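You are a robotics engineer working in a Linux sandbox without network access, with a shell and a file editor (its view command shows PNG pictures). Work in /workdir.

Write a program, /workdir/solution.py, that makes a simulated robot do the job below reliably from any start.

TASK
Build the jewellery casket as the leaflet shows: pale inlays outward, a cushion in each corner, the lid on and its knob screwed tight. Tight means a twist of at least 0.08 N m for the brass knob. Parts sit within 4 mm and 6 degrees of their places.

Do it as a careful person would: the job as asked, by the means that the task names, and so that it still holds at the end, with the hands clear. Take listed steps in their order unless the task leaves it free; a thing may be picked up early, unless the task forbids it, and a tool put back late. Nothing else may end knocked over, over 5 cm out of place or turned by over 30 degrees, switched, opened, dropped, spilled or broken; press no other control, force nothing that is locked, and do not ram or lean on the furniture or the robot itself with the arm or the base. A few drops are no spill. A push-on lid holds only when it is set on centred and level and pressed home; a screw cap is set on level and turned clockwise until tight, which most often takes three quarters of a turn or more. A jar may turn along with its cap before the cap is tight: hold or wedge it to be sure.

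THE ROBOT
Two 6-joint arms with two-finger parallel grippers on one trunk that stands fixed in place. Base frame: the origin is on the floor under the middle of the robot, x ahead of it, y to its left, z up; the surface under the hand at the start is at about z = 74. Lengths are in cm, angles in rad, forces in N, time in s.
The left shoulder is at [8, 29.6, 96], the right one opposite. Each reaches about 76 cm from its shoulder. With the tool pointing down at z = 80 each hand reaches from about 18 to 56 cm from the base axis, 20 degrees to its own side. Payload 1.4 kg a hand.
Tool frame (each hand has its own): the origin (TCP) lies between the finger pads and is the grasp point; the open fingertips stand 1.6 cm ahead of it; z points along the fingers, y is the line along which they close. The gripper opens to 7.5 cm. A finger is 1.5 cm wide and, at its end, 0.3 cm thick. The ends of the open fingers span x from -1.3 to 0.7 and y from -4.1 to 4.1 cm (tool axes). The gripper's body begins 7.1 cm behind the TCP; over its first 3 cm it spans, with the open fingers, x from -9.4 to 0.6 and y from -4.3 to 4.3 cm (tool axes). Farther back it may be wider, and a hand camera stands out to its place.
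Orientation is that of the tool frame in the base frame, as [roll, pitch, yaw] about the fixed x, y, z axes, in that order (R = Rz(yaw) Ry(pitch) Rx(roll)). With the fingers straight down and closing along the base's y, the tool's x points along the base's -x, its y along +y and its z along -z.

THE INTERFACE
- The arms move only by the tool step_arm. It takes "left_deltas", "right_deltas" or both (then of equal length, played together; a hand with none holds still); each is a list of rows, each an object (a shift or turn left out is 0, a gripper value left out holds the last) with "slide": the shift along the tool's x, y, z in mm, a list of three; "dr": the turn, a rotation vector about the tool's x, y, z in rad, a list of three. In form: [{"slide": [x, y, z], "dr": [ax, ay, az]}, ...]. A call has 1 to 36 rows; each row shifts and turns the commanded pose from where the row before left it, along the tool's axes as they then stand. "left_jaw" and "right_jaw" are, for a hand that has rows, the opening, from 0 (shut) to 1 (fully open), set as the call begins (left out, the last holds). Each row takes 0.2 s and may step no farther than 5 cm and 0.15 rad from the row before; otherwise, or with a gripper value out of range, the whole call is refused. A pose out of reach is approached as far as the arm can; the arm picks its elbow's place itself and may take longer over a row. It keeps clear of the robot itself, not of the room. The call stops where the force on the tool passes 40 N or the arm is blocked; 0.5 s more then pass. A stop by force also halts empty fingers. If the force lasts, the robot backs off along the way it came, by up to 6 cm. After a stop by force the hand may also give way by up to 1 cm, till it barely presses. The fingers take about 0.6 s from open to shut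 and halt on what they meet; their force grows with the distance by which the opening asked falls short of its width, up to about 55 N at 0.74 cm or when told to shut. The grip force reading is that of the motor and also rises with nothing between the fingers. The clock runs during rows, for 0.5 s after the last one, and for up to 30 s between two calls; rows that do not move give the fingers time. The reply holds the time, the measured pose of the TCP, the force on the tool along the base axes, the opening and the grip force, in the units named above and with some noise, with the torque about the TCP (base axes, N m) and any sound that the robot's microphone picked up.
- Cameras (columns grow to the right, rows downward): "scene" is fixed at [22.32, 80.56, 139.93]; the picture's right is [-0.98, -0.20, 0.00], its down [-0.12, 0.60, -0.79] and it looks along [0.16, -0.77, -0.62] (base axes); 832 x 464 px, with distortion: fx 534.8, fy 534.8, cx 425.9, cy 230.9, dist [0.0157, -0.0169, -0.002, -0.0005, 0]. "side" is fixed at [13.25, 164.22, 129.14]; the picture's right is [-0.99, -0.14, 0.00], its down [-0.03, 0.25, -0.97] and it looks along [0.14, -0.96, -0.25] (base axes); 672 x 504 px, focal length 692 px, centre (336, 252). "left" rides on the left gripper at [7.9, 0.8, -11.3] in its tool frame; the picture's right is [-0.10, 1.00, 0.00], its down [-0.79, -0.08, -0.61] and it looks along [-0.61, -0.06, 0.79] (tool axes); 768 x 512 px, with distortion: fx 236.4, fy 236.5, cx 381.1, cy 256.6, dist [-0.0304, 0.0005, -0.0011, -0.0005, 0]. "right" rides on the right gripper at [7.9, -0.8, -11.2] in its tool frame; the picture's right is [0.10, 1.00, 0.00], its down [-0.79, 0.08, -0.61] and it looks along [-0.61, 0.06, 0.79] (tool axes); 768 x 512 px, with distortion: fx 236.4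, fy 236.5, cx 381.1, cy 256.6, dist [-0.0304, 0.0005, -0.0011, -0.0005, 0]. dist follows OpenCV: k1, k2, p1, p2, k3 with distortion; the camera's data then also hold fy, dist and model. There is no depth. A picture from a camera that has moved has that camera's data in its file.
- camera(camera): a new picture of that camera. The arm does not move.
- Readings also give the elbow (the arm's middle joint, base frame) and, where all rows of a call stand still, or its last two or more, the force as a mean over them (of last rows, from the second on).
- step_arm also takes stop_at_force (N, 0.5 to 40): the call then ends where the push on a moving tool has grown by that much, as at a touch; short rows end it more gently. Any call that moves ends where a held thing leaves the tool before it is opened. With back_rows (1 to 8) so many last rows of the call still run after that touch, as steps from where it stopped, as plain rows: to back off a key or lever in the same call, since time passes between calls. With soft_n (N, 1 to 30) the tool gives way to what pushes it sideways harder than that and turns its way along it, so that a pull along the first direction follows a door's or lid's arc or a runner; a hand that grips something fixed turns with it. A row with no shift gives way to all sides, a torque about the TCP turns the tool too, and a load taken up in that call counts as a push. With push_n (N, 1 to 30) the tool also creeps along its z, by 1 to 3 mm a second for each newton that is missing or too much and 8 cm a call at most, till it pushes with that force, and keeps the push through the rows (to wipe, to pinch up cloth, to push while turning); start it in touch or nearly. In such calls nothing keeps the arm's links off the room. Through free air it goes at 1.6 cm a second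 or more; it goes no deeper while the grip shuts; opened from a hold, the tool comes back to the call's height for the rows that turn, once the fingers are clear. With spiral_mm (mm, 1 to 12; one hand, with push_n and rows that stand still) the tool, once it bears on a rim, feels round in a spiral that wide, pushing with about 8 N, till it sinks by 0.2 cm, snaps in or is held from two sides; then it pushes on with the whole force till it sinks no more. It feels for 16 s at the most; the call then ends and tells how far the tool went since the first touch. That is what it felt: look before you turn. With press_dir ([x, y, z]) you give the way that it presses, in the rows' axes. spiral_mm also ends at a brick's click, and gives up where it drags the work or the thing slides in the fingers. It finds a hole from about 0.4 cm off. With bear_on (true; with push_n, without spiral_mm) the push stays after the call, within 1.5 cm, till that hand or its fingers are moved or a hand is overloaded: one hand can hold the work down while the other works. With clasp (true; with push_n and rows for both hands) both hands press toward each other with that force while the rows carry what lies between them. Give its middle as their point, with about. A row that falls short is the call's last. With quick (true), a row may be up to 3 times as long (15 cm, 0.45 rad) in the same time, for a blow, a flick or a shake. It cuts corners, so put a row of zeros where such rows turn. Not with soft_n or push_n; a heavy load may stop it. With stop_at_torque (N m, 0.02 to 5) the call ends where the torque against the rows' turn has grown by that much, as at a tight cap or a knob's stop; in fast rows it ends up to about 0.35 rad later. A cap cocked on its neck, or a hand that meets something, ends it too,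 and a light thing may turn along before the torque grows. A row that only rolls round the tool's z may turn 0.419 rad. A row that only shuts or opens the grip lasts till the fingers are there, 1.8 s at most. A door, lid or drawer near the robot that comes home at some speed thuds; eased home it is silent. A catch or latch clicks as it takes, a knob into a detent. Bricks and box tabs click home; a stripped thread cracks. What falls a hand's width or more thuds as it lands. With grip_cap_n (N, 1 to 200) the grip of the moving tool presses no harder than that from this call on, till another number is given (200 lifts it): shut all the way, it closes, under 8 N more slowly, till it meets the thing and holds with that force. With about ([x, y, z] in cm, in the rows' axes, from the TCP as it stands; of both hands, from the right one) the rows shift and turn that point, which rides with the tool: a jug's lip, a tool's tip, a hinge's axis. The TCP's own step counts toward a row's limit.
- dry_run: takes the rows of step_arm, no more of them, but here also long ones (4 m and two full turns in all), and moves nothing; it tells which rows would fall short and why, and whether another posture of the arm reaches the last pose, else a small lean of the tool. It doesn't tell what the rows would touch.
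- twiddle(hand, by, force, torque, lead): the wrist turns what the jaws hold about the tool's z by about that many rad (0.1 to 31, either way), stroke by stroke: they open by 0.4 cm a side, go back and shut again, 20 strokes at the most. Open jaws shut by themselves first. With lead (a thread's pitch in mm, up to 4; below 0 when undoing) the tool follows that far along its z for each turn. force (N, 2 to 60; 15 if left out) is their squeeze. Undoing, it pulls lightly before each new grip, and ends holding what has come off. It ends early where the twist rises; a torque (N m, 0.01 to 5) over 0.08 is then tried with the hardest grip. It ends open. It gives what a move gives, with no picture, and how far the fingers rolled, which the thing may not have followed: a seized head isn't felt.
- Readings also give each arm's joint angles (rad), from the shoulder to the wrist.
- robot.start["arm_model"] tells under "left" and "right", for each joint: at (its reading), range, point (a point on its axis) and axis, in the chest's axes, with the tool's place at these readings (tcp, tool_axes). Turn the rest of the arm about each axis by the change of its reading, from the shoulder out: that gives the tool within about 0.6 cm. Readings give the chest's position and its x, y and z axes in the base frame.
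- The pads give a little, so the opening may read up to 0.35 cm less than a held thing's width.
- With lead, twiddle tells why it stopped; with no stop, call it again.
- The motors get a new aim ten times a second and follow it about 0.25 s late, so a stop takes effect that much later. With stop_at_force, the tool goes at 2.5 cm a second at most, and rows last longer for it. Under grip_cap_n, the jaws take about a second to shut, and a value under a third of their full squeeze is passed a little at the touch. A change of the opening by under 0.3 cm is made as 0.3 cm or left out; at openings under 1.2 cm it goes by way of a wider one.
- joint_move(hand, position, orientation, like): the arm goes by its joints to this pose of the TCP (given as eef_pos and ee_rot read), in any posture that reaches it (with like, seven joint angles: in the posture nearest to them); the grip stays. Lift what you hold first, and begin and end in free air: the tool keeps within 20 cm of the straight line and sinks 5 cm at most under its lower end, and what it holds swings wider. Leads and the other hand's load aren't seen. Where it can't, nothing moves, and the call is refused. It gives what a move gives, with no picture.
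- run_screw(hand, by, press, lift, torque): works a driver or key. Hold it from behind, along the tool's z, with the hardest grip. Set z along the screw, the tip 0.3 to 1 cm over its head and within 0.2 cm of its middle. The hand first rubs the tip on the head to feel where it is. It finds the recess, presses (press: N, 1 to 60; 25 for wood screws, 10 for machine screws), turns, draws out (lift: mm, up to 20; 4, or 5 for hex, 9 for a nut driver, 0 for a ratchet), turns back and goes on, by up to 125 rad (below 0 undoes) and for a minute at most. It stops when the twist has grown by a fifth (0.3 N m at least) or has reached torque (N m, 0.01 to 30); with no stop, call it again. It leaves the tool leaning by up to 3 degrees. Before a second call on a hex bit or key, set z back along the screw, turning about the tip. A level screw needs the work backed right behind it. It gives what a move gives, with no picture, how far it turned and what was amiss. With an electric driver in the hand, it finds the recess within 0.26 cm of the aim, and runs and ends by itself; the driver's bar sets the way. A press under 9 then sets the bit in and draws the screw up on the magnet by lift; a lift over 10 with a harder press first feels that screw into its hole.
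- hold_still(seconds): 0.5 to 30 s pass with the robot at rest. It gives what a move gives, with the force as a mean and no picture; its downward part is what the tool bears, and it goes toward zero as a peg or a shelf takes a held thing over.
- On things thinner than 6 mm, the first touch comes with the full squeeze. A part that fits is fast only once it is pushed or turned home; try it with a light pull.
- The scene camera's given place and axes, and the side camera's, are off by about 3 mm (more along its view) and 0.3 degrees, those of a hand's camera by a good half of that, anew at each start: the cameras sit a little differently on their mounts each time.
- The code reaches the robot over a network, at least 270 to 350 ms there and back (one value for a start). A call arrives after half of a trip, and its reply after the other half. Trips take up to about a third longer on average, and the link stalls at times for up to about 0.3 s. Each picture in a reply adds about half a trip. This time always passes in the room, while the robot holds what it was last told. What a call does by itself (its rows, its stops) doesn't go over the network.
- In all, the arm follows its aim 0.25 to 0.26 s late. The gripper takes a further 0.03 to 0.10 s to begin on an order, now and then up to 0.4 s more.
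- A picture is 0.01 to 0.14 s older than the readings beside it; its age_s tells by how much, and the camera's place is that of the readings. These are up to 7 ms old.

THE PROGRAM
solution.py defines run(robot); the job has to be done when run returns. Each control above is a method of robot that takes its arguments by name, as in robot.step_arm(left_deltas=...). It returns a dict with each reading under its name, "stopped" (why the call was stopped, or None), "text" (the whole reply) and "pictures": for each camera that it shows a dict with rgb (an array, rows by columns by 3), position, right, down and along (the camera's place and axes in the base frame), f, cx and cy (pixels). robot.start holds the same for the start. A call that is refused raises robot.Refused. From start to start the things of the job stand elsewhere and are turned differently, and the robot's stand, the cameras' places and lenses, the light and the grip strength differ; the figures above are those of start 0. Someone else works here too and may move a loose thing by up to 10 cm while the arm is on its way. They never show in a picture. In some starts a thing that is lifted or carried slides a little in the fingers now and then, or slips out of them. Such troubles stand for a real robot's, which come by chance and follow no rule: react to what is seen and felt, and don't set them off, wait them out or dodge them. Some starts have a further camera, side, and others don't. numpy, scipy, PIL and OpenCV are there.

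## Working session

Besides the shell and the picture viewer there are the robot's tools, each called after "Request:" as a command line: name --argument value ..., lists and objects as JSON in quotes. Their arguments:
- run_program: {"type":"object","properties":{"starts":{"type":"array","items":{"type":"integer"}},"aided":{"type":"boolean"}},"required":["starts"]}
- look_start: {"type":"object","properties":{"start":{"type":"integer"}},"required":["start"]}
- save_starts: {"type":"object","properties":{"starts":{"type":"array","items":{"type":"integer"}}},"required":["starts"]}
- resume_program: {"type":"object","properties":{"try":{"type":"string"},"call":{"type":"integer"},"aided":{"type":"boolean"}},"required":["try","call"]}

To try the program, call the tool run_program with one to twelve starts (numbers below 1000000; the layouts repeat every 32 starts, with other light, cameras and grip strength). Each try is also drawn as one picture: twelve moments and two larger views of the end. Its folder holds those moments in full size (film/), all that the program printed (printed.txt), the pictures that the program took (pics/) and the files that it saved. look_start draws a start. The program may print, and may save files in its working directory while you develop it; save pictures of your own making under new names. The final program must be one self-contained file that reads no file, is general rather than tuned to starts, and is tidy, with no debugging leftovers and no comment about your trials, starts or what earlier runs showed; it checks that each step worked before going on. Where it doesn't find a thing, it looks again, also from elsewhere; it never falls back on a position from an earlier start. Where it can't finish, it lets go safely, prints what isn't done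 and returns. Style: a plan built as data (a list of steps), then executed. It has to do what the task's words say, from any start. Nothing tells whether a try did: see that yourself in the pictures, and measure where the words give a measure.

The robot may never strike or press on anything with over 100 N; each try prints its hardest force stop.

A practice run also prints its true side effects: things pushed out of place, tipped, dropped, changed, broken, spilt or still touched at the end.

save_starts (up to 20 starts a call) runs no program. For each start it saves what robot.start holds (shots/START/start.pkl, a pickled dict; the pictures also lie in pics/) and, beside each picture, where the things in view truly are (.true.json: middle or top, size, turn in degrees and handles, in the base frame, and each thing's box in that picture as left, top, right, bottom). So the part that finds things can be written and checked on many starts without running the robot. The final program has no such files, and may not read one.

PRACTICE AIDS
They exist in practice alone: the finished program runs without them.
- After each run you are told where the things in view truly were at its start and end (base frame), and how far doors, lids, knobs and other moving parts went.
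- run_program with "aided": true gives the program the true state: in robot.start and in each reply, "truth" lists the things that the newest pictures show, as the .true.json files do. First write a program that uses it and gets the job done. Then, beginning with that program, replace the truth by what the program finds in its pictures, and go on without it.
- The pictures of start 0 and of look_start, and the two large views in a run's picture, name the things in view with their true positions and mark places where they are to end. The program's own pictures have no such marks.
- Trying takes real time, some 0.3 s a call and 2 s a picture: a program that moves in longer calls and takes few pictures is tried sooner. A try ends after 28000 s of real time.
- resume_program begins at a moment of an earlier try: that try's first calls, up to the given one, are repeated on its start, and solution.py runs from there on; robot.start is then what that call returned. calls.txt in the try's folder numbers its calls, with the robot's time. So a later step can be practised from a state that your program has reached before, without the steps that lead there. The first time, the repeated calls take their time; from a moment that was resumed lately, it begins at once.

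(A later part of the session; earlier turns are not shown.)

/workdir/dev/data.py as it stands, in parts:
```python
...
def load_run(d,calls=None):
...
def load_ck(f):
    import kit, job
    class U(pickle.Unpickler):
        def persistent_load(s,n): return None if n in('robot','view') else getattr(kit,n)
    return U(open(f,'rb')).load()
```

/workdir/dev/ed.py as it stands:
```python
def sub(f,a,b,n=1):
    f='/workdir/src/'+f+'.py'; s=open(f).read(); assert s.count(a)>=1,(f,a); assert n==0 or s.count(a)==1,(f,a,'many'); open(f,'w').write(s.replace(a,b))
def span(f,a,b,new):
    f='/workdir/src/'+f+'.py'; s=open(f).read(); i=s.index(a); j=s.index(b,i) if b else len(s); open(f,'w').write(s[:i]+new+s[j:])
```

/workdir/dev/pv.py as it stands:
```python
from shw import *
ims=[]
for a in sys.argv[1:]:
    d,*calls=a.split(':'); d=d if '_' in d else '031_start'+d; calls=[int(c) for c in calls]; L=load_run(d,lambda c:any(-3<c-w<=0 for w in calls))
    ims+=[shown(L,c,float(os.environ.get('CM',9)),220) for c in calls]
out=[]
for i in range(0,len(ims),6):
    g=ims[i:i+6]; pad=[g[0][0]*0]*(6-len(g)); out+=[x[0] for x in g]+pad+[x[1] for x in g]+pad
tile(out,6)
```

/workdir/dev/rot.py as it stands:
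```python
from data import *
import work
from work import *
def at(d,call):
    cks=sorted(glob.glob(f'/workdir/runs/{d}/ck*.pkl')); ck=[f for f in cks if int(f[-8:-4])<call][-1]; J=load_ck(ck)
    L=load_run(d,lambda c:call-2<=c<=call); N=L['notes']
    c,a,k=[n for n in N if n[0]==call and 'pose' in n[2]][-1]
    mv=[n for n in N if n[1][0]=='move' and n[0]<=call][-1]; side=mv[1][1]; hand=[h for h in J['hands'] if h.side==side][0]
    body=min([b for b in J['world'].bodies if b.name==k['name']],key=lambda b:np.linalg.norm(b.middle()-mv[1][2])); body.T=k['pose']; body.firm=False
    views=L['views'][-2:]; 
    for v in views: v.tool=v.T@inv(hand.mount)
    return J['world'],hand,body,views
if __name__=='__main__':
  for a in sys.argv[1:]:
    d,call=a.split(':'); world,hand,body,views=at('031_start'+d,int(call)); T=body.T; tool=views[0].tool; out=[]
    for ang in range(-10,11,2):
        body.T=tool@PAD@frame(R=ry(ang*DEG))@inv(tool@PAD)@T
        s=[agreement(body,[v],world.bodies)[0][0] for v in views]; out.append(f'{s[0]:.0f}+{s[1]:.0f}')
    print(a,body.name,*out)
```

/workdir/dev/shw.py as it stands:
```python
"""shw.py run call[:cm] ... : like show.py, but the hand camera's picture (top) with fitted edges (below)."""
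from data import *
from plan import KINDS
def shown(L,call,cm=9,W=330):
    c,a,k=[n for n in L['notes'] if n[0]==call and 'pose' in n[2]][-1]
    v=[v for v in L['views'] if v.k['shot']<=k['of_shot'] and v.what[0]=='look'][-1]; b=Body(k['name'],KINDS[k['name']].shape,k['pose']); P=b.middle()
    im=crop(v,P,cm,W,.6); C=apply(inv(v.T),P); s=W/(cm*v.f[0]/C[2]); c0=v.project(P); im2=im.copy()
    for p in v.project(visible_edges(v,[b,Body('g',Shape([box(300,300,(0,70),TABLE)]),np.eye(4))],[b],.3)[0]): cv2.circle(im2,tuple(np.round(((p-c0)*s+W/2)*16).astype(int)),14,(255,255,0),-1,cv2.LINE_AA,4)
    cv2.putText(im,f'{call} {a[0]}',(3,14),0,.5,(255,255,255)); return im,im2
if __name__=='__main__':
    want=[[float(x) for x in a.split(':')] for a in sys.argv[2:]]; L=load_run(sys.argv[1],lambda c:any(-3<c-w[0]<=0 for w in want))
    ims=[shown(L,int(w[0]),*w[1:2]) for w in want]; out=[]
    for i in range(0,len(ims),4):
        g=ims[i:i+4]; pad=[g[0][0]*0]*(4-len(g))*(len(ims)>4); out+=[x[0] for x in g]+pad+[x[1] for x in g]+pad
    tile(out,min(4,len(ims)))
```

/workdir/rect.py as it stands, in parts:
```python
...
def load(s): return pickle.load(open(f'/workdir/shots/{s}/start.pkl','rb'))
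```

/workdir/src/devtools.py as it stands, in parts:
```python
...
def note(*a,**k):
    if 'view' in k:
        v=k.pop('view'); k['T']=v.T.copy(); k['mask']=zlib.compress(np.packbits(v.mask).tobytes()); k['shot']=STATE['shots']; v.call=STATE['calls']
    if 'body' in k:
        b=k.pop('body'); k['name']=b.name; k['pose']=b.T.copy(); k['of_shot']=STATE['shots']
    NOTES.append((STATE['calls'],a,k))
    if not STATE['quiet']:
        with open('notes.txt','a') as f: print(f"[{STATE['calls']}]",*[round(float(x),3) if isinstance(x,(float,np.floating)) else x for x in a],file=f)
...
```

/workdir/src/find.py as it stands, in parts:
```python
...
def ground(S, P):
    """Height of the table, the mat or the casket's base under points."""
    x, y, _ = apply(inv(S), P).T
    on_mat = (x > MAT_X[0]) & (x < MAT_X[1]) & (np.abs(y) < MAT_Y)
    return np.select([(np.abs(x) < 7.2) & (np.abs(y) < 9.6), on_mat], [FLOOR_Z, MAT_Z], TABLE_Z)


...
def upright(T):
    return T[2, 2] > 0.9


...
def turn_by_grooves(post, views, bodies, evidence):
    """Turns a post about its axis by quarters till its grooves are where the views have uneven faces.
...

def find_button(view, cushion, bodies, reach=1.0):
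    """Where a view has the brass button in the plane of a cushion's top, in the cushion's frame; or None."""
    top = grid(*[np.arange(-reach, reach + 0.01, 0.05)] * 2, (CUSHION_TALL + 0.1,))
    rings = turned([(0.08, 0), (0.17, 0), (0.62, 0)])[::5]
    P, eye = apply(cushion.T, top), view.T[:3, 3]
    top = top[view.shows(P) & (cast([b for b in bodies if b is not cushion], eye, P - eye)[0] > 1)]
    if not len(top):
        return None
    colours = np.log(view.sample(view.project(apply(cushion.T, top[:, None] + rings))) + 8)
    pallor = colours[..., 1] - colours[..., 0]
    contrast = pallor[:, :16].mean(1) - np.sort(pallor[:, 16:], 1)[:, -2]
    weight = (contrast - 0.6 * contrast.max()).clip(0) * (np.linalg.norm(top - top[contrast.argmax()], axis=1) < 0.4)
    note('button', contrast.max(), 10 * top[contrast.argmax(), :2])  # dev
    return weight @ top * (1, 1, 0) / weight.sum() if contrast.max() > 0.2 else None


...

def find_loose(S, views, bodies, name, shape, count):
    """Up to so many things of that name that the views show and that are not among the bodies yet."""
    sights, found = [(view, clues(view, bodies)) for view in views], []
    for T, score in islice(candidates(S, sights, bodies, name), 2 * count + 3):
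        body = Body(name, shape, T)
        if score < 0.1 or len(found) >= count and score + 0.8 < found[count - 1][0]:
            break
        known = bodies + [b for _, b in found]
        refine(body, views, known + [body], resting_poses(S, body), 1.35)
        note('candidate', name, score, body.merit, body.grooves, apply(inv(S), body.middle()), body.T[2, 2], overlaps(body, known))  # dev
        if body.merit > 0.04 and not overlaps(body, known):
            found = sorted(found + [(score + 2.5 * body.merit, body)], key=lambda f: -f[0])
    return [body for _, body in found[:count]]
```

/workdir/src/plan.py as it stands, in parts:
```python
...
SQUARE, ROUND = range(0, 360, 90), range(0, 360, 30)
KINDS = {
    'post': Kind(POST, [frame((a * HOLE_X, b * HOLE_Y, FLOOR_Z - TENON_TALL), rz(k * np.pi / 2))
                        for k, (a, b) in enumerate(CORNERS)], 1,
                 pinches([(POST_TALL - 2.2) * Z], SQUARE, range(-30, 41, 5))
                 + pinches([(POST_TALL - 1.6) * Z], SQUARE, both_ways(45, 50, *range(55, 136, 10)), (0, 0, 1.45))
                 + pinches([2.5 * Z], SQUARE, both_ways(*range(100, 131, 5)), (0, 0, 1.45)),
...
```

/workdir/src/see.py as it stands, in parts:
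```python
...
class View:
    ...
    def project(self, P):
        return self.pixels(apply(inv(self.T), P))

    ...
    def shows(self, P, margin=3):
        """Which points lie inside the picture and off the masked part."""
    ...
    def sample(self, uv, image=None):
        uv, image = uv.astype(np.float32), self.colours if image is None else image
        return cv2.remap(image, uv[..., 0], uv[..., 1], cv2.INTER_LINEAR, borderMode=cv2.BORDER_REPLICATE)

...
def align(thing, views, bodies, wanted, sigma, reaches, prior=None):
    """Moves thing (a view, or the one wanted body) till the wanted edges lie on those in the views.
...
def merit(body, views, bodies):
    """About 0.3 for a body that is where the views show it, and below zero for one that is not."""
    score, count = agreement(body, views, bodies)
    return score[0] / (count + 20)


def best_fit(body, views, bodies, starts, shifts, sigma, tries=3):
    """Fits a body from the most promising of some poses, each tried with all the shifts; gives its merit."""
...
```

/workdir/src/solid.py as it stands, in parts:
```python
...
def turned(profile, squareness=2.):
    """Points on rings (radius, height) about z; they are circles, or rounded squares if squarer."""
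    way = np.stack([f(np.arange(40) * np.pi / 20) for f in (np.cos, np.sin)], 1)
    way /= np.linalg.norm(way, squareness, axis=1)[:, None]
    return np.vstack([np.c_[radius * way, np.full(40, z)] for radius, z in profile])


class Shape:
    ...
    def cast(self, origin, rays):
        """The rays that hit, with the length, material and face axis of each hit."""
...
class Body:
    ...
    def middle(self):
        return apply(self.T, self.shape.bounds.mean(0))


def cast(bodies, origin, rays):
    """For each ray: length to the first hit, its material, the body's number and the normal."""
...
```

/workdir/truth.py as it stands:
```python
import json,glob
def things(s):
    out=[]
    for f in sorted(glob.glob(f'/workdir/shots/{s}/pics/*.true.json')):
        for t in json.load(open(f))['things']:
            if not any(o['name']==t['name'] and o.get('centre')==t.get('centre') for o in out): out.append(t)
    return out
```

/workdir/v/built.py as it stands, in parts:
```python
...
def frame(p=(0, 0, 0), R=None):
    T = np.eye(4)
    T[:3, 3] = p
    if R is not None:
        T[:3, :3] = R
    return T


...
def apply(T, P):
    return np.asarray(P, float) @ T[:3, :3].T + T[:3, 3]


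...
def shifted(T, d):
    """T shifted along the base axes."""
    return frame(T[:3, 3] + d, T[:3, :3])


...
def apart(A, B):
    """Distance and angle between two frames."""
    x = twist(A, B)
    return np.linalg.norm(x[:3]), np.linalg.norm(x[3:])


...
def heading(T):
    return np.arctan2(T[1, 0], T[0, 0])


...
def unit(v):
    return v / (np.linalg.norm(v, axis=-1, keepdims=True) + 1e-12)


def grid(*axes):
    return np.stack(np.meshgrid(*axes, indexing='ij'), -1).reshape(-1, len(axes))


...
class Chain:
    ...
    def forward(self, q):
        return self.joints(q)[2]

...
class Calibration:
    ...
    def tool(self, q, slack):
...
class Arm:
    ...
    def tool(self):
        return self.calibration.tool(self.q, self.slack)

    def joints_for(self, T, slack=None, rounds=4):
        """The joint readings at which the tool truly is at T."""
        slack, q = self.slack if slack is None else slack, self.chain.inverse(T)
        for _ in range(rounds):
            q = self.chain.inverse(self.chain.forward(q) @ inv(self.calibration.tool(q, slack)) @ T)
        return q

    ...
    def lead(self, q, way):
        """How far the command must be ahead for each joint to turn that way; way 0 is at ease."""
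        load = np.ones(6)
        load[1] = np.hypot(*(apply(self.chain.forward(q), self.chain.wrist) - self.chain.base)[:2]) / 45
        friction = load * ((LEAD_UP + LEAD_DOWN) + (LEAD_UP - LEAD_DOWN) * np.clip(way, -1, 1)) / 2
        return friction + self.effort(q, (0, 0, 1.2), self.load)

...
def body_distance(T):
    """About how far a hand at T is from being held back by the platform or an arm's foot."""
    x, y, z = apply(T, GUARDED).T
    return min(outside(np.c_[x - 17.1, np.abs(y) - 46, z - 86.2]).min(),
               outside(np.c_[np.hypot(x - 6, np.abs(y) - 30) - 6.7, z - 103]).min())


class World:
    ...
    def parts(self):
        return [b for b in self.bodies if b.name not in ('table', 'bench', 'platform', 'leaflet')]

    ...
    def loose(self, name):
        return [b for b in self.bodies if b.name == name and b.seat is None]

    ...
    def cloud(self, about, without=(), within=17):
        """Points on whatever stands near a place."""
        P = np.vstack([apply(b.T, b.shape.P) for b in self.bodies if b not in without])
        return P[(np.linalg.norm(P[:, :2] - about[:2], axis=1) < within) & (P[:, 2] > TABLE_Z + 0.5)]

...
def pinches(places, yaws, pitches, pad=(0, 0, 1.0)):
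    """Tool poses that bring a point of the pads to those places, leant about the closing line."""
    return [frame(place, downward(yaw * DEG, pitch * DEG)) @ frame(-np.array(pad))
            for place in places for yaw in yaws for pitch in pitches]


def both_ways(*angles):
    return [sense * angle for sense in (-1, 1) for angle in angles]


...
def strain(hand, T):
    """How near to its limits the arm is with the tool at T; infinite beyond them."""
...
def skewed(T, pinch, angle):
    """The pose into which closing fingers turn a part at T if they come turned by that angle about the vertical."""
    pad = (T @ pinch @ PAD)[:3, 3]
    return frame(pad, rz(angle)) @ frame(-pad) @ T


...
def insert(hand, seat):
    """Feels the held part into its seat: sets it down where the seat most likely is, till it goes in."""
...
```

```bash
cd /workdir/dev; cat > e1.py <<'EOF'
from ed import *
span('find','def find_button(','def find_loose(','''def onto_button(cushion, view, bodies, reach=1.0):
    """Shifts a cushion in the plane of its top till its brass button is where a view has it; tells whether it has."""
    top = grid(*[np.arange(-reach, reach + 0.01, 0.05)] * 2, (CUSHION_TALL + 0.14,))
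    rings = turned([(0.08, 0), (0.17, 0), (0.62, 0)])[::5]
    P, eye = apply(cushion.T, top), view.T[:3, 3]
    top = top[view.shows(P) & (cast([b for b in bodies if b is not cushion], eye, P - eye)[0] > 1)]
    if not len(top):
        return False
    colours = np.log(view.sample(view.project(apply(cushion.T, top[:, None] + rings))) + 8)
    pallor = colours[..., 1] - colours[..., 0]
    contrast = pallor[:, :16].mean(1) - np.sort(pallor[:, 16:], 1)[:, -2]
    weight = (contrast - 0.6 * contrast.max()).clip(0) * (np.linalg.norm(top - top[contrast.argmax()], axis=1) < 0.4)
    note('button', contrast.max(), 10 * top[contrast.argmax(), :2])  # dev
    if contrast.max() > 0.25:
        cushion.T = cushion.T @ frame(weight @ top * (1, 1, 0) / weight.sum())
    return contrast.max() > 0.25


def refine(body, views, bodies, starts=None, span=0.3):
    """Fits a strewn thing to the views, from the best of some poses and of shifts within a span."""
    def shifts(span):
        return grid(*[np.arange(-span, span + 0.01, 0.15)] * 2, (0,))

    views = [view for view in views if view.shows(apply(body.T, grid(*body.shape.bounds.T))).any()]
    sigma = {'post': [0.4, 0.4, 0.03, 0.004, 0.004, 0.3] if upright(body.T) else [0.3, 0.3, 0.5, 0.12, 0.12, 0.05],
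             'cushion': [0.5, 0.5, 0.3, 0.2, 0.2, 0.3], 'knob': [0.4, 0.4, 0.03, 0.02, 0.02, 0.01]}[body.name]
    evidence = body.T[:3, :3] @ body.grooves
    best_fit(body, views, bodies, starts or [body.T], shifts(span), sigma)
    if body.name == 'post':
        turn_by_grooves(body, views, bodies, evidence)
        align(body, views, bodies, [body], sigma, (2,))
    if body.name == 'cushion':
        levels = ground(next(b.T for b in bodies if b.name == 'bench'), apply(body.T, turned([(1.9, 0)])))
        if levels.min() == levels.max():
            flat = [frame((*body.middle()[:2], levels[0]), rz(heading(body.T) + turn)) for turn in (-0.3, 0, 0.3)]
            best_fit(body, views, bodies, flat, shifts(0.9), [0.3, 0.3, 0.01, 0.003, 0.003, 0.3], 2)
    body.merit = merit(body, views, bodies)


''')
EOF
python e1.py; cat > but2.py <<'EOF'
from rot import *
rows=[]
for d in sorted(glob.glob('/workdir/runs/031_*'))[int(sys.argv[1])::2]:
    d=os.path.basename(d); N=pickle.load(open(f'/workdir/runs/{d}/log.pkl','rb'))['notes']
    want=[(c,a,k) for c,a,k in N if k.get('name')=='cushion' and a[0]=='inspect']
    if not want: continue
    L=load_run(d,lambda c:any(0<=w[0]-c<=1 for w in want)); out=[]
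    for c,a,k in want:
        ck=[f for f in sorted(glob.glob(f'/workdir/runs/{d}/ck*.pkl')) if int(f[-8:-4])<c][-1]; W=load_ck(ck)['world']
        v=[v for v in L['views'] if v.k['shot']<=k['of_shot'] and v.what[0]=='look'][-1]
        b=min(W.loose('cushion'),key=lambda b:apart(b.T,k['pose'])[0]); b.T=k['pose']; b.grooves=np.zeros(3)
        refine(b,[v],W.bodies,span=0.45); T=b.T
        if not onto_button(b,v,W.bodies): out.append(f'{c}:none m{b.merit:.2f}|'); continue
        p=apply(inv(T),b.T[:3,3])
        ray=unit(apply(b.T,2.9*Z)-v.T[:3,3])@b.T[:3,:3]; h=unit(ray*(1,1,0))
        out.append(f"{c}:{np.degrees(np.arccos(min(b.T[2,2],1))):.0f}d {p@h*10:.1f},{np.cross(h,p)[2]*10:.1f} m{b.merit:.2f}|")
    print(d[-4:],*out)
EOF
(python but2.py 0 & python but2.py 1; wait) 2>&1 | cut -c1-600
```

```text
2017 231:15d -0.8,0.4 m0.42| 234:17d -0.5,0.4 m0.41| 575:0d -1.0,-0.2 m0.42| 578:0d -1.4,-0.3 m0.42| 607:0d -1.3,0.5 m0.42| 610:0d -0.5,-0.0 m0.42| 637:0d -1.1,0.0 m0.42| 640:0d 0.0,0.1 m0.42| 671:0d -0.3,0.1 m0.41| 674:0d -0.5,0.0 m0.41|
2020 1489:4d -1.8,0.1 m0.42| 1492:2d -0.2,0.1 m0.42|
2026 284:19d -2.1,0.6 m0.42| 287:20d -1.8,0.5 m0.42| 315:0d -4.3,-0.6 m0.34| 318:0d -2.6,0.0 m0.25| 1188:0d -0.3,0.2 m0.42| 1191:0d -1.0,0.4 m0.42| 1200:0d -0.4,-0.1 m0.40| 1203:0d 0.8,-1.5 m0.39| 1247:0d -0.8,0.1 m0.42| 1250:0d 0.1,-0.4 m0.41| 1286:9d -4.5,-0.1 m0.42| 1289:9d -5.5,-0.6 m0.42| 1323:0d -0.8,-0.1 m0.42| 1326:0d -1.1,-0.2 m0.42|
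2037 349:19d 0.1,0.6 m0.39| 352:23d -0.4,1.0 m0.42| 381:29d -3.5,0.1 m0.41| 384:31d -2.6,0.2 m0.40| 1177:0d -1.1,-0.6 m0.42| 1180:0d -1.4,-0.1 m0.42| 1210:0d -0.9,0.1 m0.42| 1213:0d -0.8,0.2 m0.42| 1243:0d -0.3,-0.1 m0.41| 1246:0d -0.8,-0.4 m0.40| 1277:0d -1.1,0.0 m0.42| 1280:0d -1.1,0.2 m0.42|
2018 179:14d -1.0,1.0 m0.40| 182:17d -0.6,0.0 m0.41| 211:24d 0.7,-0.4 m0.39| 214:24d 0.2,0.3 m0.39| 243:22d 0.5,0.7 m0.42| 246:24d -1.1,0.0 m0.42| 997:0d -0.5,0.1 m0.42| 1000:0d -0.1,0.0 m0.42| 1028:0d -0.4,-0.1 m0.42| 1031:0d -0.9,0.3 m0.42| 1062:0d -0.8,0.0 m0.42| 1065:0d -0.7,0.1 m0.42| 1077:0d -0.6,0.1 m0.42| 1083:0d -1.1,0.1 m0.42| 1086:0d -1.3,0.0 m0.42| 1113:0d -0.3,0.2 m0.42| 1116:0d -0.2,0.3 m0.42|
2022 1059:0d -3.7,-0.3 m0.41| 1062:0d -4.8,-0.5 m0.32| 1092:24d -0.0,0.6 m0.39| 1095:24d -0.4,0.4 m0.42| 1127:0d -0.3,0.5 m0.42| 1130:0d -0.4,-0.1 m0.42| 1157:0d -4.3,-0.8 m0.32| 1160:0d -5.6,-0.8 m0.34|
2025 1177:0d -1.0,0.0 m0.42| 1180:0d -1.4,0.4 m0.42| 1206:6d 0.5,0.2 m0.42| 1209:8d -4.6,-0.2 m0.42| 1240:27d 0.4,-1.3 m0.20| 1243:none m0.00| 1273:0d -0.8,-0.0 m0.42| 1276:0d -1.4,0.1 m0.42|
2027 241:4d -2.1,-0.1 m0.39| 244:3d -0.9,0.1 m0.42| 272:16d -1.5,0.6 m0.41| 275:none m-0.12| 313:0d -0.5,0.3 m0.42| 316:0d -0.7,-0.1 m0.42| 1015:0d -1.3,0.2 m0.42| 1018:0d -0.3,0.2 m0.42| 1049:0d -0.7,0.3 m0.42| 1052:0d -0.2,0.4 m0.42| 1082:0d -0.3,0.1 m0.42| 1085:0d 0.5,-0.7 m0.42| 1113:0d -1.1,0.1 m0.42| 1116:0d -0.8,-0.4 m0.42|
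```

```bash
cd /workdir/dev; CM=12 python pv.py 2022:1059:1062:1157:1160 2026:315:318:1286:1289 2025:1240:1243 2027:272:275; python - <<'EOF'
import sys; sys.path.insert(0,'/workdir')
from truth import things
import numpy as np
for L in (6,10,9,11):
    T=things(L); lid=[x for x in T if x['name']=='casket lid'][0]['centre']; b=np.array([lid[0]-3.7,lid[1]+25,0])
    print(L,[(np.round(np.array(t['centre'])-b,1).tolist()) for t in T if 'cushion' in t['name']])
EOF
```

```text
6 [[-21.4, -9.4, 76.2], [-14.3, -33.6, 76.5], [-22.7, 0.8, 75.9], [-22.7, -18.0, 75.9]]
10 [[-9.5, -26.5, 76.5], [-8.4, -36.5, 76.5], [-18.0, -39.1, 76.0], [-21.7, -29.7, 76.1]]
9 [[-22.5, -8.2, 76.0], [-17.9, -16.7, 76.5], [-17.4, -25.4, 76.5], [-13.8, -36.5, 76.5]]
11 [[-20.3, -5.0, 76.5], [-7.2, -39.3, 75.9], [-17.9, -27.1, 76.5], [-13.9, -38.9, 76.0]]
```

View /workdir/v/a.png

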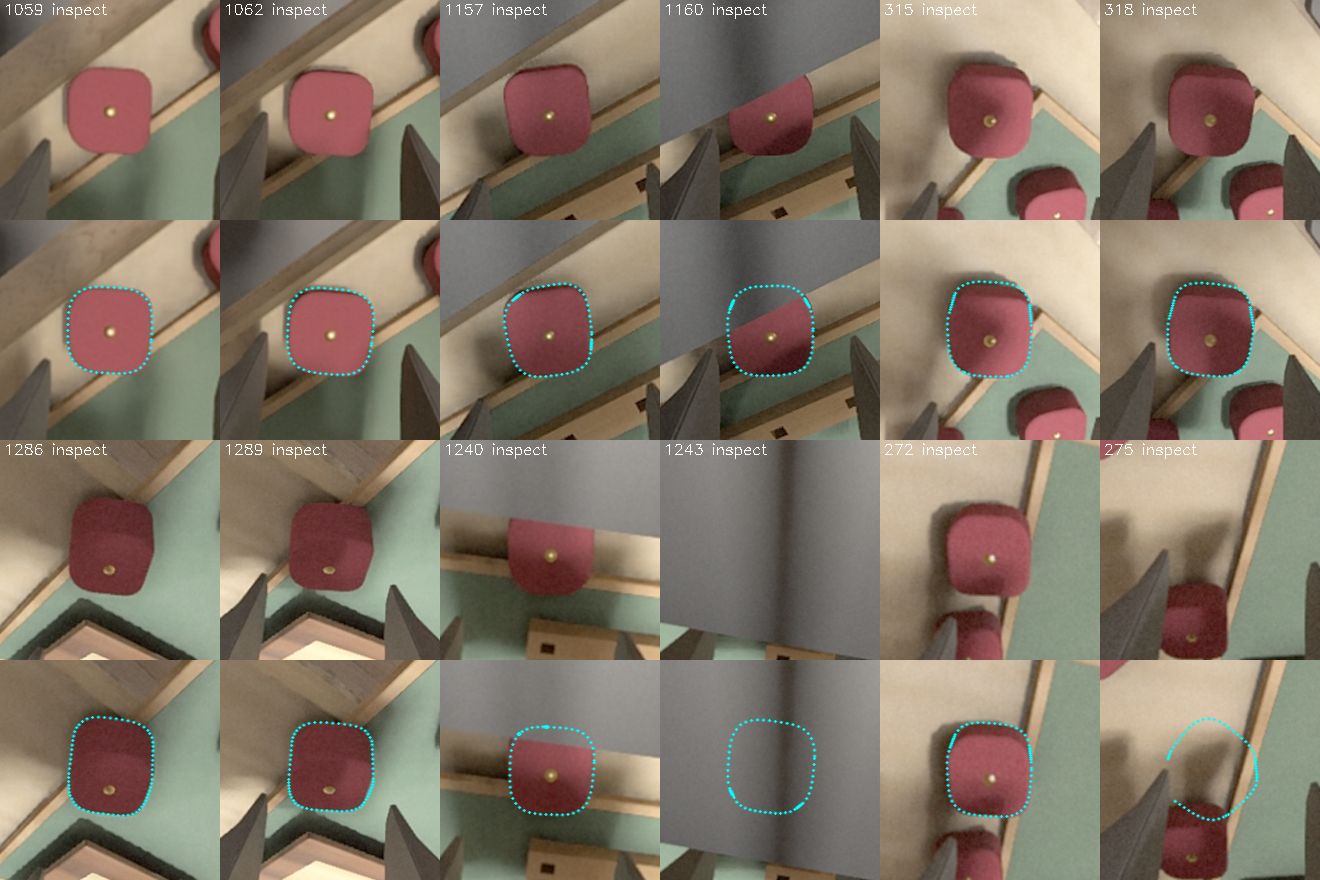

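```bash
cd /workdir; grep -E "move|TEXT" runs/031_start2040/notes.txt | sed -n 1,70p | sed -E 's/ +/ /g' | cut -c1-260; grep -h "left post" runs/031_*/notes.txt | awk '{printf "%s(%s) ", $4,$5}'; echo; python - <<'EOF'
import sys; sys.path.insert(0,'/workdir')
from truth import things
import numpy as np
for L in range(32):
    T=things(L)
    print(L,[(t['name'].split()[-1],np.round(t['centre'],1).tolist()) for t in T if t['centre'][0]<25.5])
EOF
```

```text
[32] move right [ 26.23 -13.61 78.2 ] [45.93 1.29 75.45] True 0.0 tool [ -0. -15. 90.01]
[72] move left [18.34 -0.79 77.1 ] [45.93 17.29 75.45] True -36.0 tool [ 0. 0. 90.01]
[75] TEXT ["left hand would fall short: row 18 (row 18: the arm would meet the robot's body; short by 0.9 cm and 0.0 rad; no clear posture reaches the last pose from here; it does with the tool turned by [0.017, 0.524, -0.017] rad about the base axes)"]
[76] move right [18.34 -0.79 77.1 ] [32.34 -9.71 75.1 ] False -36.0 tool [ 0. 0. 90.01]
[78] TEXT ["right hand would fall short: row 18 (row 18: the arm would meet the robot's body; short by 0.7 cm and 0.0 rad; no clear posture reaches the last pose from here; it does with the tool turned by [0.07, 0.524, 0.017] rad about the base axes)"]
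[79] move left [25.04 -1.1 78.21] [34.73 1.29 75.45] True 0.0 tool [0. 0. 0.01]
[121] move left [18.34 -0.79 77.1 ] [45.93 17.29 75.45] True -24.0 tool [ 0. 5. 90.01]
[122] TEXT ["left hand would fall short: row 7, 8 (row 7: the arm would meet the robot's body; short by 0.7 cm and 0.0 rad; no clear posture reaches the last pose from here)"]
[123] move left [29.13 23.7 78.22] [45.93 17.29 75.45] True 0.0 tool [ 0. 5. 90.01]
[165] move right [18.34 -0.79 77.1 ] [34.73 17.29 75.45] True -24.0 tool [ 0. 10. -179.99]
[168] TEXT ["right hand would fall short: row 18, 19 (row 18: the arm would meet the robot's body; short by 0.4 cm and 0.0 rad; another posture of the arm reaches the last pose)"]
[169] move right [18.34 -0.79 77.1 ] [34.73 17.29 75.45] True -24.0 tool [ 0. 15. -179.99]
[170] TEXT ["right hand would fall short: row 18, 19 (row 18: the arm would meet the robot's body; short by 0.4 cm and 0.0 rad; another posture of the arm reaches the last pose)"]
[171] move right [18.34 -0.79 77.1 ] [24.84 -4.21 75.1 ] False -24.0 tool [ 0. 5. -44.99]
[172] TEXT ["right hand would fall short: row 18, 19 (row 18: the arm would meet the robot's body; short by 0.4 cm and 0.0 rad; no clear posture reaches the last pose from here; it does with the tool turned by [-0.401, 0.332, 0.07] rad about the base axes)"]
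[173] move left [18.34 -0.79 77.1 ] [24.84 -4.21 75.1 ] False -24.0 tool [ 0. 10. -44.99]
[175] TEXT ["left hand would fall short: row 18, 19 (row 18: the arm would meet the robot's body; short by 0.9 cm and 0.0 rad; no clear posture reaches the last pose from here)"]
[176] move left [18.34 -0.79 77.1 ] [34.73 17.29 75.45] True 36.0 tool [ 0. 15. 90.01]
[177] TEXT ["left hand would fall short: row 18, 19 (row 18: the arm would meet the robot's body; short by 1.3 cm and 0.017 rad; no clear posture reaches the last pose from here)"]
[178] move left [18.34 -0.79 77.1 ] [34.73 17.29 75.45] True 36.0 tool [-0. 20. 90.01]
[179] TEXT ["left hand would fall short: row 18, 19 (row 18: the arm would meet the robot's body; short by 1.3 cm and 0.017 rad; no clear posture reaches the last pose from here)"]
[180] move right [18.34 -0.79 77.1 ] [ 31.84 -10.21 75.1 ] False 36.0 tool [ 0. 20. 135.01]
[182] TEXT ["right hand would fall short: row 18, 19 (row 18: the arm would meet the robot's body; short by 0.5 cm and 0.0 rad; another posture of the arm reaches the last pose)"]
[183] move right [18.34 -0.79 77.1 ] [ 31.84 -10.21 75.1 ] False 36.0 tool [ 0. 25. 135.01]
[184] TEXT ["right hand would fall short: row 18, 19 (row 18: the arm would meet the robot's body; short by 0.5 cm and 0.0 rad; another posture of the arm reaches the last pose)"]
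[185] move right [18.34 -0.79 77.1 ] [ 31.84 -10.21 75.1 ] False 36.0 tool [ 0. 15. 135.01]
[186] TEXT ["right hand would fall short: row 18, 19 (row 18: the arm would meet the robot's body; short by 0.6 cm and 0.0 rad; no clear posture reaches the last pose from here; it does with the tool turned by [0.227, 0.471, 0.0] rad about the base axes)"]
[187] move right [18.34 -0.79 77.1 ] [ 31.84 -10.21 75.1 ] False 36.0 tool [ 0. 30. 135.01]
[188] TEXT ["right hand would fall short: row 18, 19 (row 18: the arm would meet the robot's body; short by 0.4 cm and 0.0 rad; another posture of the arm reaches the last pose)"]
[189] move left [18.34 -0.79 77.1 ] [24.84 -4.21 75.1 ] False -12.0 tool [ 0. 15. -44.99]
[191] TEXT ["left hand would fall short: row 18, 19 (row 18: the arm would meet the robot's body; short by 1.1 cm and 0.0 rad; no clear posture reaches the last pose from here)"]
[257] move right [18.36 -0.86 77.13] [38.08 16.85 75.45] True -24.0 tool [ 0. 15. 179.63]
[260] TEXT ["right hand would fall short: row 18, 19 (row 18: the arm would meet the robot's body; short by 0.3 cm and 0.0 rad; another posture of the arm reaches the last pose)"]
[261] move right [18.36 -0.86 77.13] [38.08 16.85 75.45] True -24.0 tool [ 0. 45. 179.63]
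[262] TEXT ["right hand would fall short: row 18 (row 18: the arm would meet the robot's body; short by 0.4 cm and 0.017 rad; another posture of the arm reaches the last pose)"]
[263] move right [18.36 -0.86 77.13] [38.08 16.85 75.45] True -24.0 tool [ 0. 20. 179.63]
[264] TEXT ["right hand would fall short: row 18, 19 (row 18: the arm would meet the robot's body; short by 0.3 cm and 0.0 rad; another posture of the arm reaches the last pose)"]
[265] move right [18.36 -0.86 77.13] [27.54 -5.09 75.1 ] False -24.0 tool [ -0. 5. -45.37]
[266] TEXT ["right hand would fall short: row 18, 19 (row 18: the arm would meet the robot's body; short by 0.5 cm and 0.0 rad; no clear posture reaches the last pose from here; it does with the tool turned by [-0.017, 0.262, 0.017] rad about the base axes)"]
[267] move right [18.36 -0.86 77.13] [27.54 -5.09 75.1 ] False -24.0 tool [ 0. 10. -45.37]
[268] TEXT ["right hand would fall short: row 18, 19 (row 18: the arm would meet the robot's body; short by 0.4 cm and 0.0 rad; another posture of the arm reaches the last pose)"]
[269] move right [18.36 -0.86 77.13] [27.54 -5.09 75.1 ] False -24.0 tool [ 0. 0. -45.37]
[270] TEXT ["right hand would fall short: row 18, 19 (row 18: the arm would meet the robot's body; short by 0.6 cm and 0.017 rad; no clear posture reaches the last pose from here; it does with the tool turned by [-0.384, 0.349, 0.035] rad about the base axes)"
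[271] move left [18.36 -0.86 77.13] [27.54 -5.09 75.1 ] False -24.0 tool [ -0. 5. -45.37]
[273] TEXT ["left hand would fall short: row 19, 20 (row 19: the arm would meet the robot's body; short by 1.1 cm and 0.0 rad; no clear posture reaches the last pose from here)"]
[274] move left [18.36 -0.86 77.13] [27.54 -5.09 75.1 ] False -24.0 tool [ 0. 10. -45.37]
[275] TEXT ["left hand would fall short: row 19, 20 (row 19: the arm would meet the robot's body; short by 1.1 cm and 0.0 rad; no clear posture reaches the last pose from here)"]
[276] move right [18.36 -0.86 77.13] [38.08 16.85 75.45] True -36.0 tool [ 0. 25. 179.63]
[278] TEXT ["right hand would fall short: row 18, 19 (row 18: the arm would meet the robot's body; short by 0.4 cm and 0.0 rad; another posture of the arm reaches the last pose)"]
[279] move left [18.36 -0.86 77.13] [27.54 -5.09 75.1 ] False -36.0 tool [ 0. 0. -45.37]
[281] TEXT ["left hand would fall short: row 18 (row 18: the arm would meet the robot's body; short by 1.1 cm and 0.0 rad; no clear posture reaches the last pose from here)"]
[282] move left [18.36 -0.86 77.13] [27.54 -5.09 75.1 ] False -36.0 tool [ 0. 15. 44.63]
[283] TEXT ["left hand would fall short: row 18, 19 (row 18: the arm would meet the robot's body; short by 0.8 cm and 0.0 rad; no clear posture reaches the last pose from here; it does with the tool turned by [0.017, 0.262, -0.017] rad about the base axes)"]
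[284] move left [18.36 -0.86 77.13] [ 27.97 -16.59 75.1 ] False -36.0 tool [-0. 20. 44.63]
[285] TEXT ["left hand would fall short: row 18, 19 (row 18: the arm would meet the robot's body; short by 0.8 cm and 0.0 rad; no clear posture reaches the last pose from here; it does with the tool turned by [-0.157, 0.192, 0.07] rad about the base axes)"]
[286] move left [18.36 -0.86 77.13] [ 27.97 -16.59 75.1 ] False -36.0 tool [ 0. 45. 44.63]
[287] TEXT ["left hand would fall short: row 18 (row 18: the arm would meet the robot's body; short by 0.8 cm and 0.017 rad; another posture of the arm reaches the last pose)"]
[288] move right [18.36 -0.86 77.13] [27.54 -5.09 75.1 ] False 36.0 tool [-0. 25. 89.63]
[290] TEXT ["right hand would fall short: row 18, 19 (row 18: the arm would meet the robot's body; short by 0.6 cm and 0.0 rad; another posture of the arm reaches the last pose)"]
[291] move right [18.36 -0.86 77.13] [ 35.01 -10.63 75.1 ] False 36.0 tool [ 0. 30. 134.63]
[292] TEXT ["right hand would fall short: row 18, 19 (row 18: the arm would meet the robot's body; short by 0.5 cm and 0.0 rad; another posture of the arm reaches the last pose)"]
[293] move right [18.36 -0.86 77.13] [27.54 -5.09 75.1 ] False 36.0 tool [ 0. 20. 89.63]
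[294] TEXT ["right hand would fall short: row 18, 19 (row 18: the arm would meet the robot's body; short by 0.7 cm and 0.0 rad; no clear posture reaches the last pose from here; it does with the tool turned by [0.244, 0.471, 0.0] rad about the base axes)"]
[295] move right [18.36 -0.86 77.13] [ 35.01 -10.63 75.1 ] False 36.0 tool [ 0. 45. 134.63]
[296] TEXT ["right hand would fall short: row 19, 20, 21, 22, 23, 24 (row 19: the arm would meet the robot's body; short by 1.8 cm and 0.035 rad; another posture of the arm reaches the last pose)"]
[297] move right [18.36 -0.86 77.13] [27.54 -5.09 75.1 ] False 36.0 tool [ 0. 15. 89.63]
[298] TEXT ["right hand would fall short: row 18, 19 (row 18: the arm would meet the robot's body; short by 0.7 cm and 0.0 rad; no clear posture reaches the last pose from here)"]
[299] move left [18.36 -0.86 77.13] [ 27.97 -16.59 75.1 ] False -36.0 tool [-0. 25. 44.63]
[301] TEXT ["left hand would fall short: row 18, 19 (row 18: the arm would meet the robot's body; short by 0.8 cm and 0.0 rad; another posture of the arm reaches the last pose)"]
[302] move left [18.36 -0.86 77.13] [27.54 -5.09 75.1 ] False 36.0 tool [-0. 15. 44.63]
0.156(112) 0.317(108) 0.408(58) -0.189(51) 0.343(110) 0.267(109) 0.37(93) 0.315(69) 0.217(83) 0.408(104) 0.358(136) 0.193(86) 0.242(62) 0.389(107) 0.368(109) -0.303(107) 0.403(112) 0.382(116) 0.374(117) 0.311(94) 0.313(122) 0.317(123) 0.337(123) 0.367(101) 0.402(137) 0.416(78) 0.423(124) 0.392(106) 0.442(103) 0.354(75) 0.432(111) 0.426(84) 0.343(131) 0.464(133) 0.208(109) 0.29(126) 0.42(96) 0.431(109) 0.36(109) 0.363(96) 0.355(67) 0.153(101) 0.441(100) 0.46(152) 0.305(78) 0.32(119) 0.47(124) 0.427(97) 0.408(90) 0.231(132) 0.293(133) 0.396(91) 0.405(126) 0.318(125) 0.407(175) -0.351(145) 0.366(125) 0.315(106) 0.451(101)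 0.44(125) 0.335(107) 0.406(117) 0.027(161) 0.374(113) 0.212(67) 0.432(86) 0.296(88) 0.377(117) 0.441(135) 0.378(105) 
0 [('post', [22.3, 26.8, 77.1]), ('post', [23.7, -16.6, 77.1]), ('cushion', [25.0, -7.8, 76.5]), ('cushion', [23.4, 8.8, 76.2])]
1 []
2 []
3 []
4 []
5 []
6 [('cushion', [23.6, -9.4, 76.2]), ('cushion', [22.3, 0.8, 75.9]), ('cushion', [22.3, -18.0, 75.9])]
7 [('post', [22.5, -3.4, 77.1]), ('cushion', [24.9, -9.6, 76.5])]
8 []
9 [('cushion', [22.5, -13.2, 76.0])]
10 []
11 []
12 []
13 []
14 []
15 []
16 []
17 []
18 []
19 []
20 []
21 []
22 [('post', [22.0, 19.7, 77.1]), ('cushion', [24.6, -17.1, 76.5])]
23 []
24 [('post', [24.7, -0.4, 78.2]), ('post', [18.0, -0.1, 77.1]), ('divider', [22.6, 34.5, 76.8]), ('cushion', [21.0, -26.3, 76.5]), ('cushion', [19.6, 5.0, 76.5]), ('cushion', [18.5, -6.3, 76.2])]
25 []
26 [('post', [24.5, 16.6, 78.2])]
27 [('post', [23.8, 8.0, 77.1])]
28 []
29 []
30 []
31 []
```

```bash
cd /workdir/dev; cat > np.py <<'EOF'
from data import *
from work import *
J=load_ck('/workdir/runs/031_start2040/ck0165.pkl'); W=J['world']; hands=J['hands']
post=W.loose('post')[0]; print(post.middle(), heading(post.T)/DEG, [ (b.name,b.middle().round(1)) for b in W.parts() if b.middle()[0]<26])
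def scan(body,P,label):
    kind=KINDS[body.name]; others=W.cloud(body.T[:3,3],[body]); own=apply(body.T,body.shape.P); out=[]
    for skew in (0,-12,12,-24,24,-36,36):
        for j,(lab,pinch) in enumerate(P):
            pose=skewed(body.T,pinch,skew*DEG); tool=pose@pinch; wide=kind.opening+2*abs(skew*DEG)
            if tool[2,2]>-0.45: continue
            for h in hands:
                s=strain(h,tool)+strain(h,shifted(tool,1.5*Z))
                if np.isinf(s): continue
                q=h.joints_for(tool,np.zeros(6),2); bd=body_distance(h.chain.forward(q)); bc=body_distance(h.chain.forward(q+h.lead(q,np.sign(h.joints_for(tool)-h.joints_for(shifted(tool,Z))))))
                room,above=W.room(tool,kind.width,wide,others); r2=W.room(tool,wide,wide,own)[0]
                out.append((bc,bd,h.side,skew,lab,round(s,1),round(room,2),round(above,2),round(r2,2)))
    print(label)
    for o in sorted([o for o in out if o[6]>0.1],key=lambda o:-o[0])[:8]: print('  %.2f %.2f'%o[:2],*o[2:])
mk=lambda z,pit,pad:[((y,p),pinches([z*Z],[y],[p],pad)[0]) for y in SQUARE for p in pit]
scan(post,mk(POST_TALL-2.2,range(-45,46,5),(0,0,1)),'usual')
scan(post,mk(POST_TALL-1.6,both_ways(45,50,55),(0,0,1.45)),'steep')
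scan(post,mk(POST_TALL-1.0,range(-55,56,5),(0,0,1.45)),'high')
for c in W.loose('cushion'):
    if c.middle()[0]<22: scan(c,mk(CUSHION_TALL-.6,range(-60,61,10),(0,0,1.35)),str(c.middle()))
EOF
python np.py
```

```text
[18.341 -0.787 77.098] -56.3237040382029 [('cross divider', array([22.9, 33.8, 76.8])), ('cushion', array([19. , -7. , 76.2])), ('cushion', array([ 21.4, -27. ,  76.5])), ('cushion', array([20. ,  4.3, 76.5])), ('post', array([18.3, -0.8, 77.1]))]
usual
  -0.07 0.18 right -24 (90, -15) 5.6 0.16 3.31 0.89
  -0.08 0.17 right -24 (90, -10) 5.6 0.24 3.34 0.9
  -0.09 0.15 right -24 (90, -5) 5.7 0.3 3.38 0.89
  -0.10 0.12 right -24 (90, 0) 5.8 0.16 3.42 0.89
  -0.14 0.11 right -36 (90, -15) 5.9 0.14 3.31 1.04
  -0.14 0.09 right -36 (90, -10) 6.0 0.19 3.34 1.04
  -0.15 0.07 right -36 (90, -5) 6.1 0.22 3.38 1.04
  -0.16 -0.05 right -36 (90, 0) 6.6 0.24 3.42 1.03
steep
  -1.91 -1.70 right 24 (180, 55) 18.4 0.11 1.28 0.74
  -2.35 -1.89 left 0 (270, 55) 20.2 0.27 1.27 0.76
high
  0.14 0.35 right -24 (90, -40) 5.3 0.42 3.04 0.78
  0.14 0.35 right -24 (90, -35) 5.0 0.92 3.93 0.79
  0.13 0.34 right -24 (90, -30) 5.0 0.93 4.37 0.8
  0.11 0.35 right -36 (90, -40) 4.9 0.46 3.04 0.87
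  0.11 0.33 right -24 (90, -25) 5.0 0.92 4.58 0.82
  0.09 0.33 right -36 (90, -35) 5.0 0.83 3.93 0.89
  0.08 0.30 right -24 (90, -20) 5.0 0.9 4.79 0.84
  0.07 0.31 right -36 (90, -30) 5.0 0.89 4.37 0.91
[19.03  -6.983 76.174]
  0.22 0.56 right -24 (0, -40) 3.9 0.21 2.0 1.08
  -0.36 -0.00 right -36 (0, -40) 6.4 0.42 1.02 1.2
  -0.44 0.13 left -24 (0, -40) 5.8 0.21 2.0 1.08
  -0.45 -0.12 right -36 (0, -30) 7.0 0.41 1.1 1.2
  -1.08 -0.60 left -36 (0, -30) 9.7 0.41 1.1 1.2
  -1.13 -0.60 left -36 (0, -40) 9.8 0.42 1.02 1.2
[ 21.384 -26.993  76.512]
  3.57 4.12 right 36 (270, -20) 0.1 1.2 1.78 1.2
  3.43 4.01 right 36 (270, -30) 0.1 1.2 1.72 1.19
  3.11 3.61 right 24 (270, -10) 0.1 1.2 1.85 1.12
  3.02 3.56 right 24 (270, -20) 0.1 1.2 1.78 1.09
  2.90 3.46 right 24 (270, -30) 0.1 1.2 1.72 1.07
  2.64 3.19 right -36 (0, -20) 0.1 1.2 1.87 1.2
  2.56 3.06 right 12 (270, -10) 0.1 1.2 1.85 1.04
  2.49 3.02 right 12 (270, -20) 0.1 1.2 1.78 1.02
[19.97   4.255 76.507]
  1.99 2.20 right 0 (0, -30) 0.4 0.15 1.71 0.95
  1.95 2.15 right 0 (0, -20) 0.3 0.92 1.77 0.95
  1.90 2.08 right 0 (0, -10) 0.3 0.65 1.84 0.95
  1.84 2.00 right 0 (0, 0) 0.4 0.17 1.93 0.96
  1.40 1.63 right -12 (0, -30) 1.0 0.36 1.78 1.0
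  1.33 1.56 right -12 (0, -20) 1.1 0.19 1.77 1.02
  1.32 1.50 right 12 (0, -30) 1.6 0.39 1.71 1.0
  1.29 1.48 right 12 (0, -20) 1.3 0.83 1.77 1.02
```

```bash
cd /workdir/dev; sed -i 's/if o\[6\]>0.1\]/if o[6]>-9 and o[7]>0.1]/' np.py; sed -i 's/\[:8\]: print/[:12]: print/' np.py; python np.py | head -56; python - <<'EOF'
from data import *
J=load_ck('/workdir/runs/031_start2040/ck0165.pkl'); print(J['hands'][0].chain.limits)
EOF
```

```text
[18.341 -0.787 77.098] -56.3237040382029 [('cross divider', array([22.9, 33.8, 76.8])), ('cushion', array([19. , -7. , 76.2])), ('cushion', array([ 21.4, -27. ,  76.5])), ('cushion', array([20. ,  4.3, 76.5])), ('post', array([18.3, -0.8, 77.1]))]
usual
  0.59 0.12 right -36 (90, -40) 6.0 -0.21 1.49 1.04
  0.55 0.11 right -36 (90, -45) 6.1 -0.61 0.63 1.04
  0.53 0.11 right -24 (90, -40) 6.2 -0.4 1.49 0.89
  0.48 0.07 right -24 (90, -45) 6.9 -0.69 0.63 0.89
  -0.07 0.18 right -24 (90, -20) 5.6 0.04 3.17 0.89
  -0.07 0.18 right -24 (90, -15) 5.6 0.16 3.31 0.89
  -0.07 0.18 right -24 (90, -25) 5.6 -0.02 2.98 0.89
  -0.08 0.17 right -24 (90, -10) 5.6 0.24 3.34 0.9
  -0.08 0.16 right -24 (90, -30) 5.7 -0.13 2.78 0.89
  -0.09 0.15 right -24 (90, -5) 5.7 0.3 3.38 0.89
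  -0.10 0.14 right -24 (90, -35) 5.9 -0.24 2.36 0.89
  -0.10 0.12 right -24 (90, 0) 5.8 0.16 3.42 0.89
steep
  0.82 0.37 right -36 (90, -45) 5.0 -0.28 1.55 0.85
  0.79 0.37 right -36 (90, -50) 5.2 -0.71 0.68 0.83
  0.75 0.34 right -24 (90, -45) 6.1 -0.33 1.55 0.76
  0.06 -0.49 right 36 (0, -45) 9.2 -0.28 1.56 0.85
  0.06 -0.48 right 36 (0, -50) 9.1 -0.71 0.69 0.83
  -0.02 -0.01 left -36 (90, -45) 6.8 -0.28 1.55 0.85
  -0.05 0.01 left -36 (90, -50) 7.4 -0.71 0.68 0.83
  -0.36 -0.96 right 24 (0, -50) 12.2 -0.73 0.69 0.75
  -0.38 -0.99 right 24 (0, -45) 12.4 -0.38 1.56 0.76
  -0.40 -0.58 left -24 (90, -45) 9.7 -0.33 1.55 0.76
  -0.45 -0.58 left -24 (90, -50) 9.8 -0.71 0.68 0.75
  -0.78 -1.41 right 12 (0, -50) 15.6 -1.1 0.69 0.75
high
  0.82 0.36 right -36 (90, -45) 5.0 -0.03 2.15 0.85
  0.79 0.37 right -36 (90, -50) 5.3 -0.46 1.28 0.84
  0.76 0.36 right -36 (90, -55) 6.8 -0.97 0.43 0.82
  0.75 0.33 right -24 (90, -45) 6.4 -0.13 2.15 0.77
  0.14 0.35 right -24 (90, -40) 5.3 0.42 3.04 0.78
  0.14 0.35 right -24 (90, -35) 5.0 0.92 3.93 0.79
  0.13 0.34 right -24 (90, -30) 5.0 0.93 4.37 0.8
  0.11 0.35 right -36 (90, -40) 4.9 0.46 3.04 0.87
  0.11 0.33 right -24 (90, -25) 5.0 0.92 4.58 0.82
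  0.09 0.33 right -36 (90, -35) 5.0 0.83 3.93 0.89
  0.08 0.30 right -24 (90, -20) 5.0 0.9 4.79 0.84
  0.07 0.31 right -36 (90, -30) 5.0 0.89 4.37 0.91
[19.03  -6.983 76.174]
  1.38 0.92 right -12 (0, -60) 2.8 -0.61 0.22 1.0
  1.15 0.65 right -24 (0, -60) 3.7 -0.98 0.2 1.06
  0.71 0.14 right -36 (0, -60) 5.8 -1.1 0.18 1.14
  0.57 0.92 right -12 (0, -50) 2.7 -0.03 1.61 0.99
  0.54 0.89 right -12 (0, -40) 2.8 -0.22 2.02 0.98
  0.48 0.81 right -12 (0, -30) 3.0 -0.43 2.24 0.98
  0.41 0.01 right 0 (0, -60) 6.7 -1.01 0.25 0.84
  0.38 0.59 right -12 (0, -20) 3.8 -0.43 2.3 0.98
  0.26 0.62 right -24 (0, -50) 3.7 0.06 1.59 1.07
  0.22 0.56 right -24 (0, -40) 3.9 0.21 2.0 1.08
  0.15 0.47 right -24 (0, -30) 4.3 -0.07 2.22 1.09
  0.12 0.23 left -24 (0, -60) 5.6 -0.98 0.2 1.06
[ 21.384 -26.993  76.512]
  4.47 3.88 right 36 (270, -40) 0.2 -0.79 0.87 1.15
  3.98 3.35 right 24 (270, -40) 0.2 -0.75 0.87 1.04
[[-3.019  2.583]
 [-1.536  2.059]
 [-0.205  2.814]
 [-1.296  1.776]
 [-1.536  1.536]
 [-2.06   2.059]]
```

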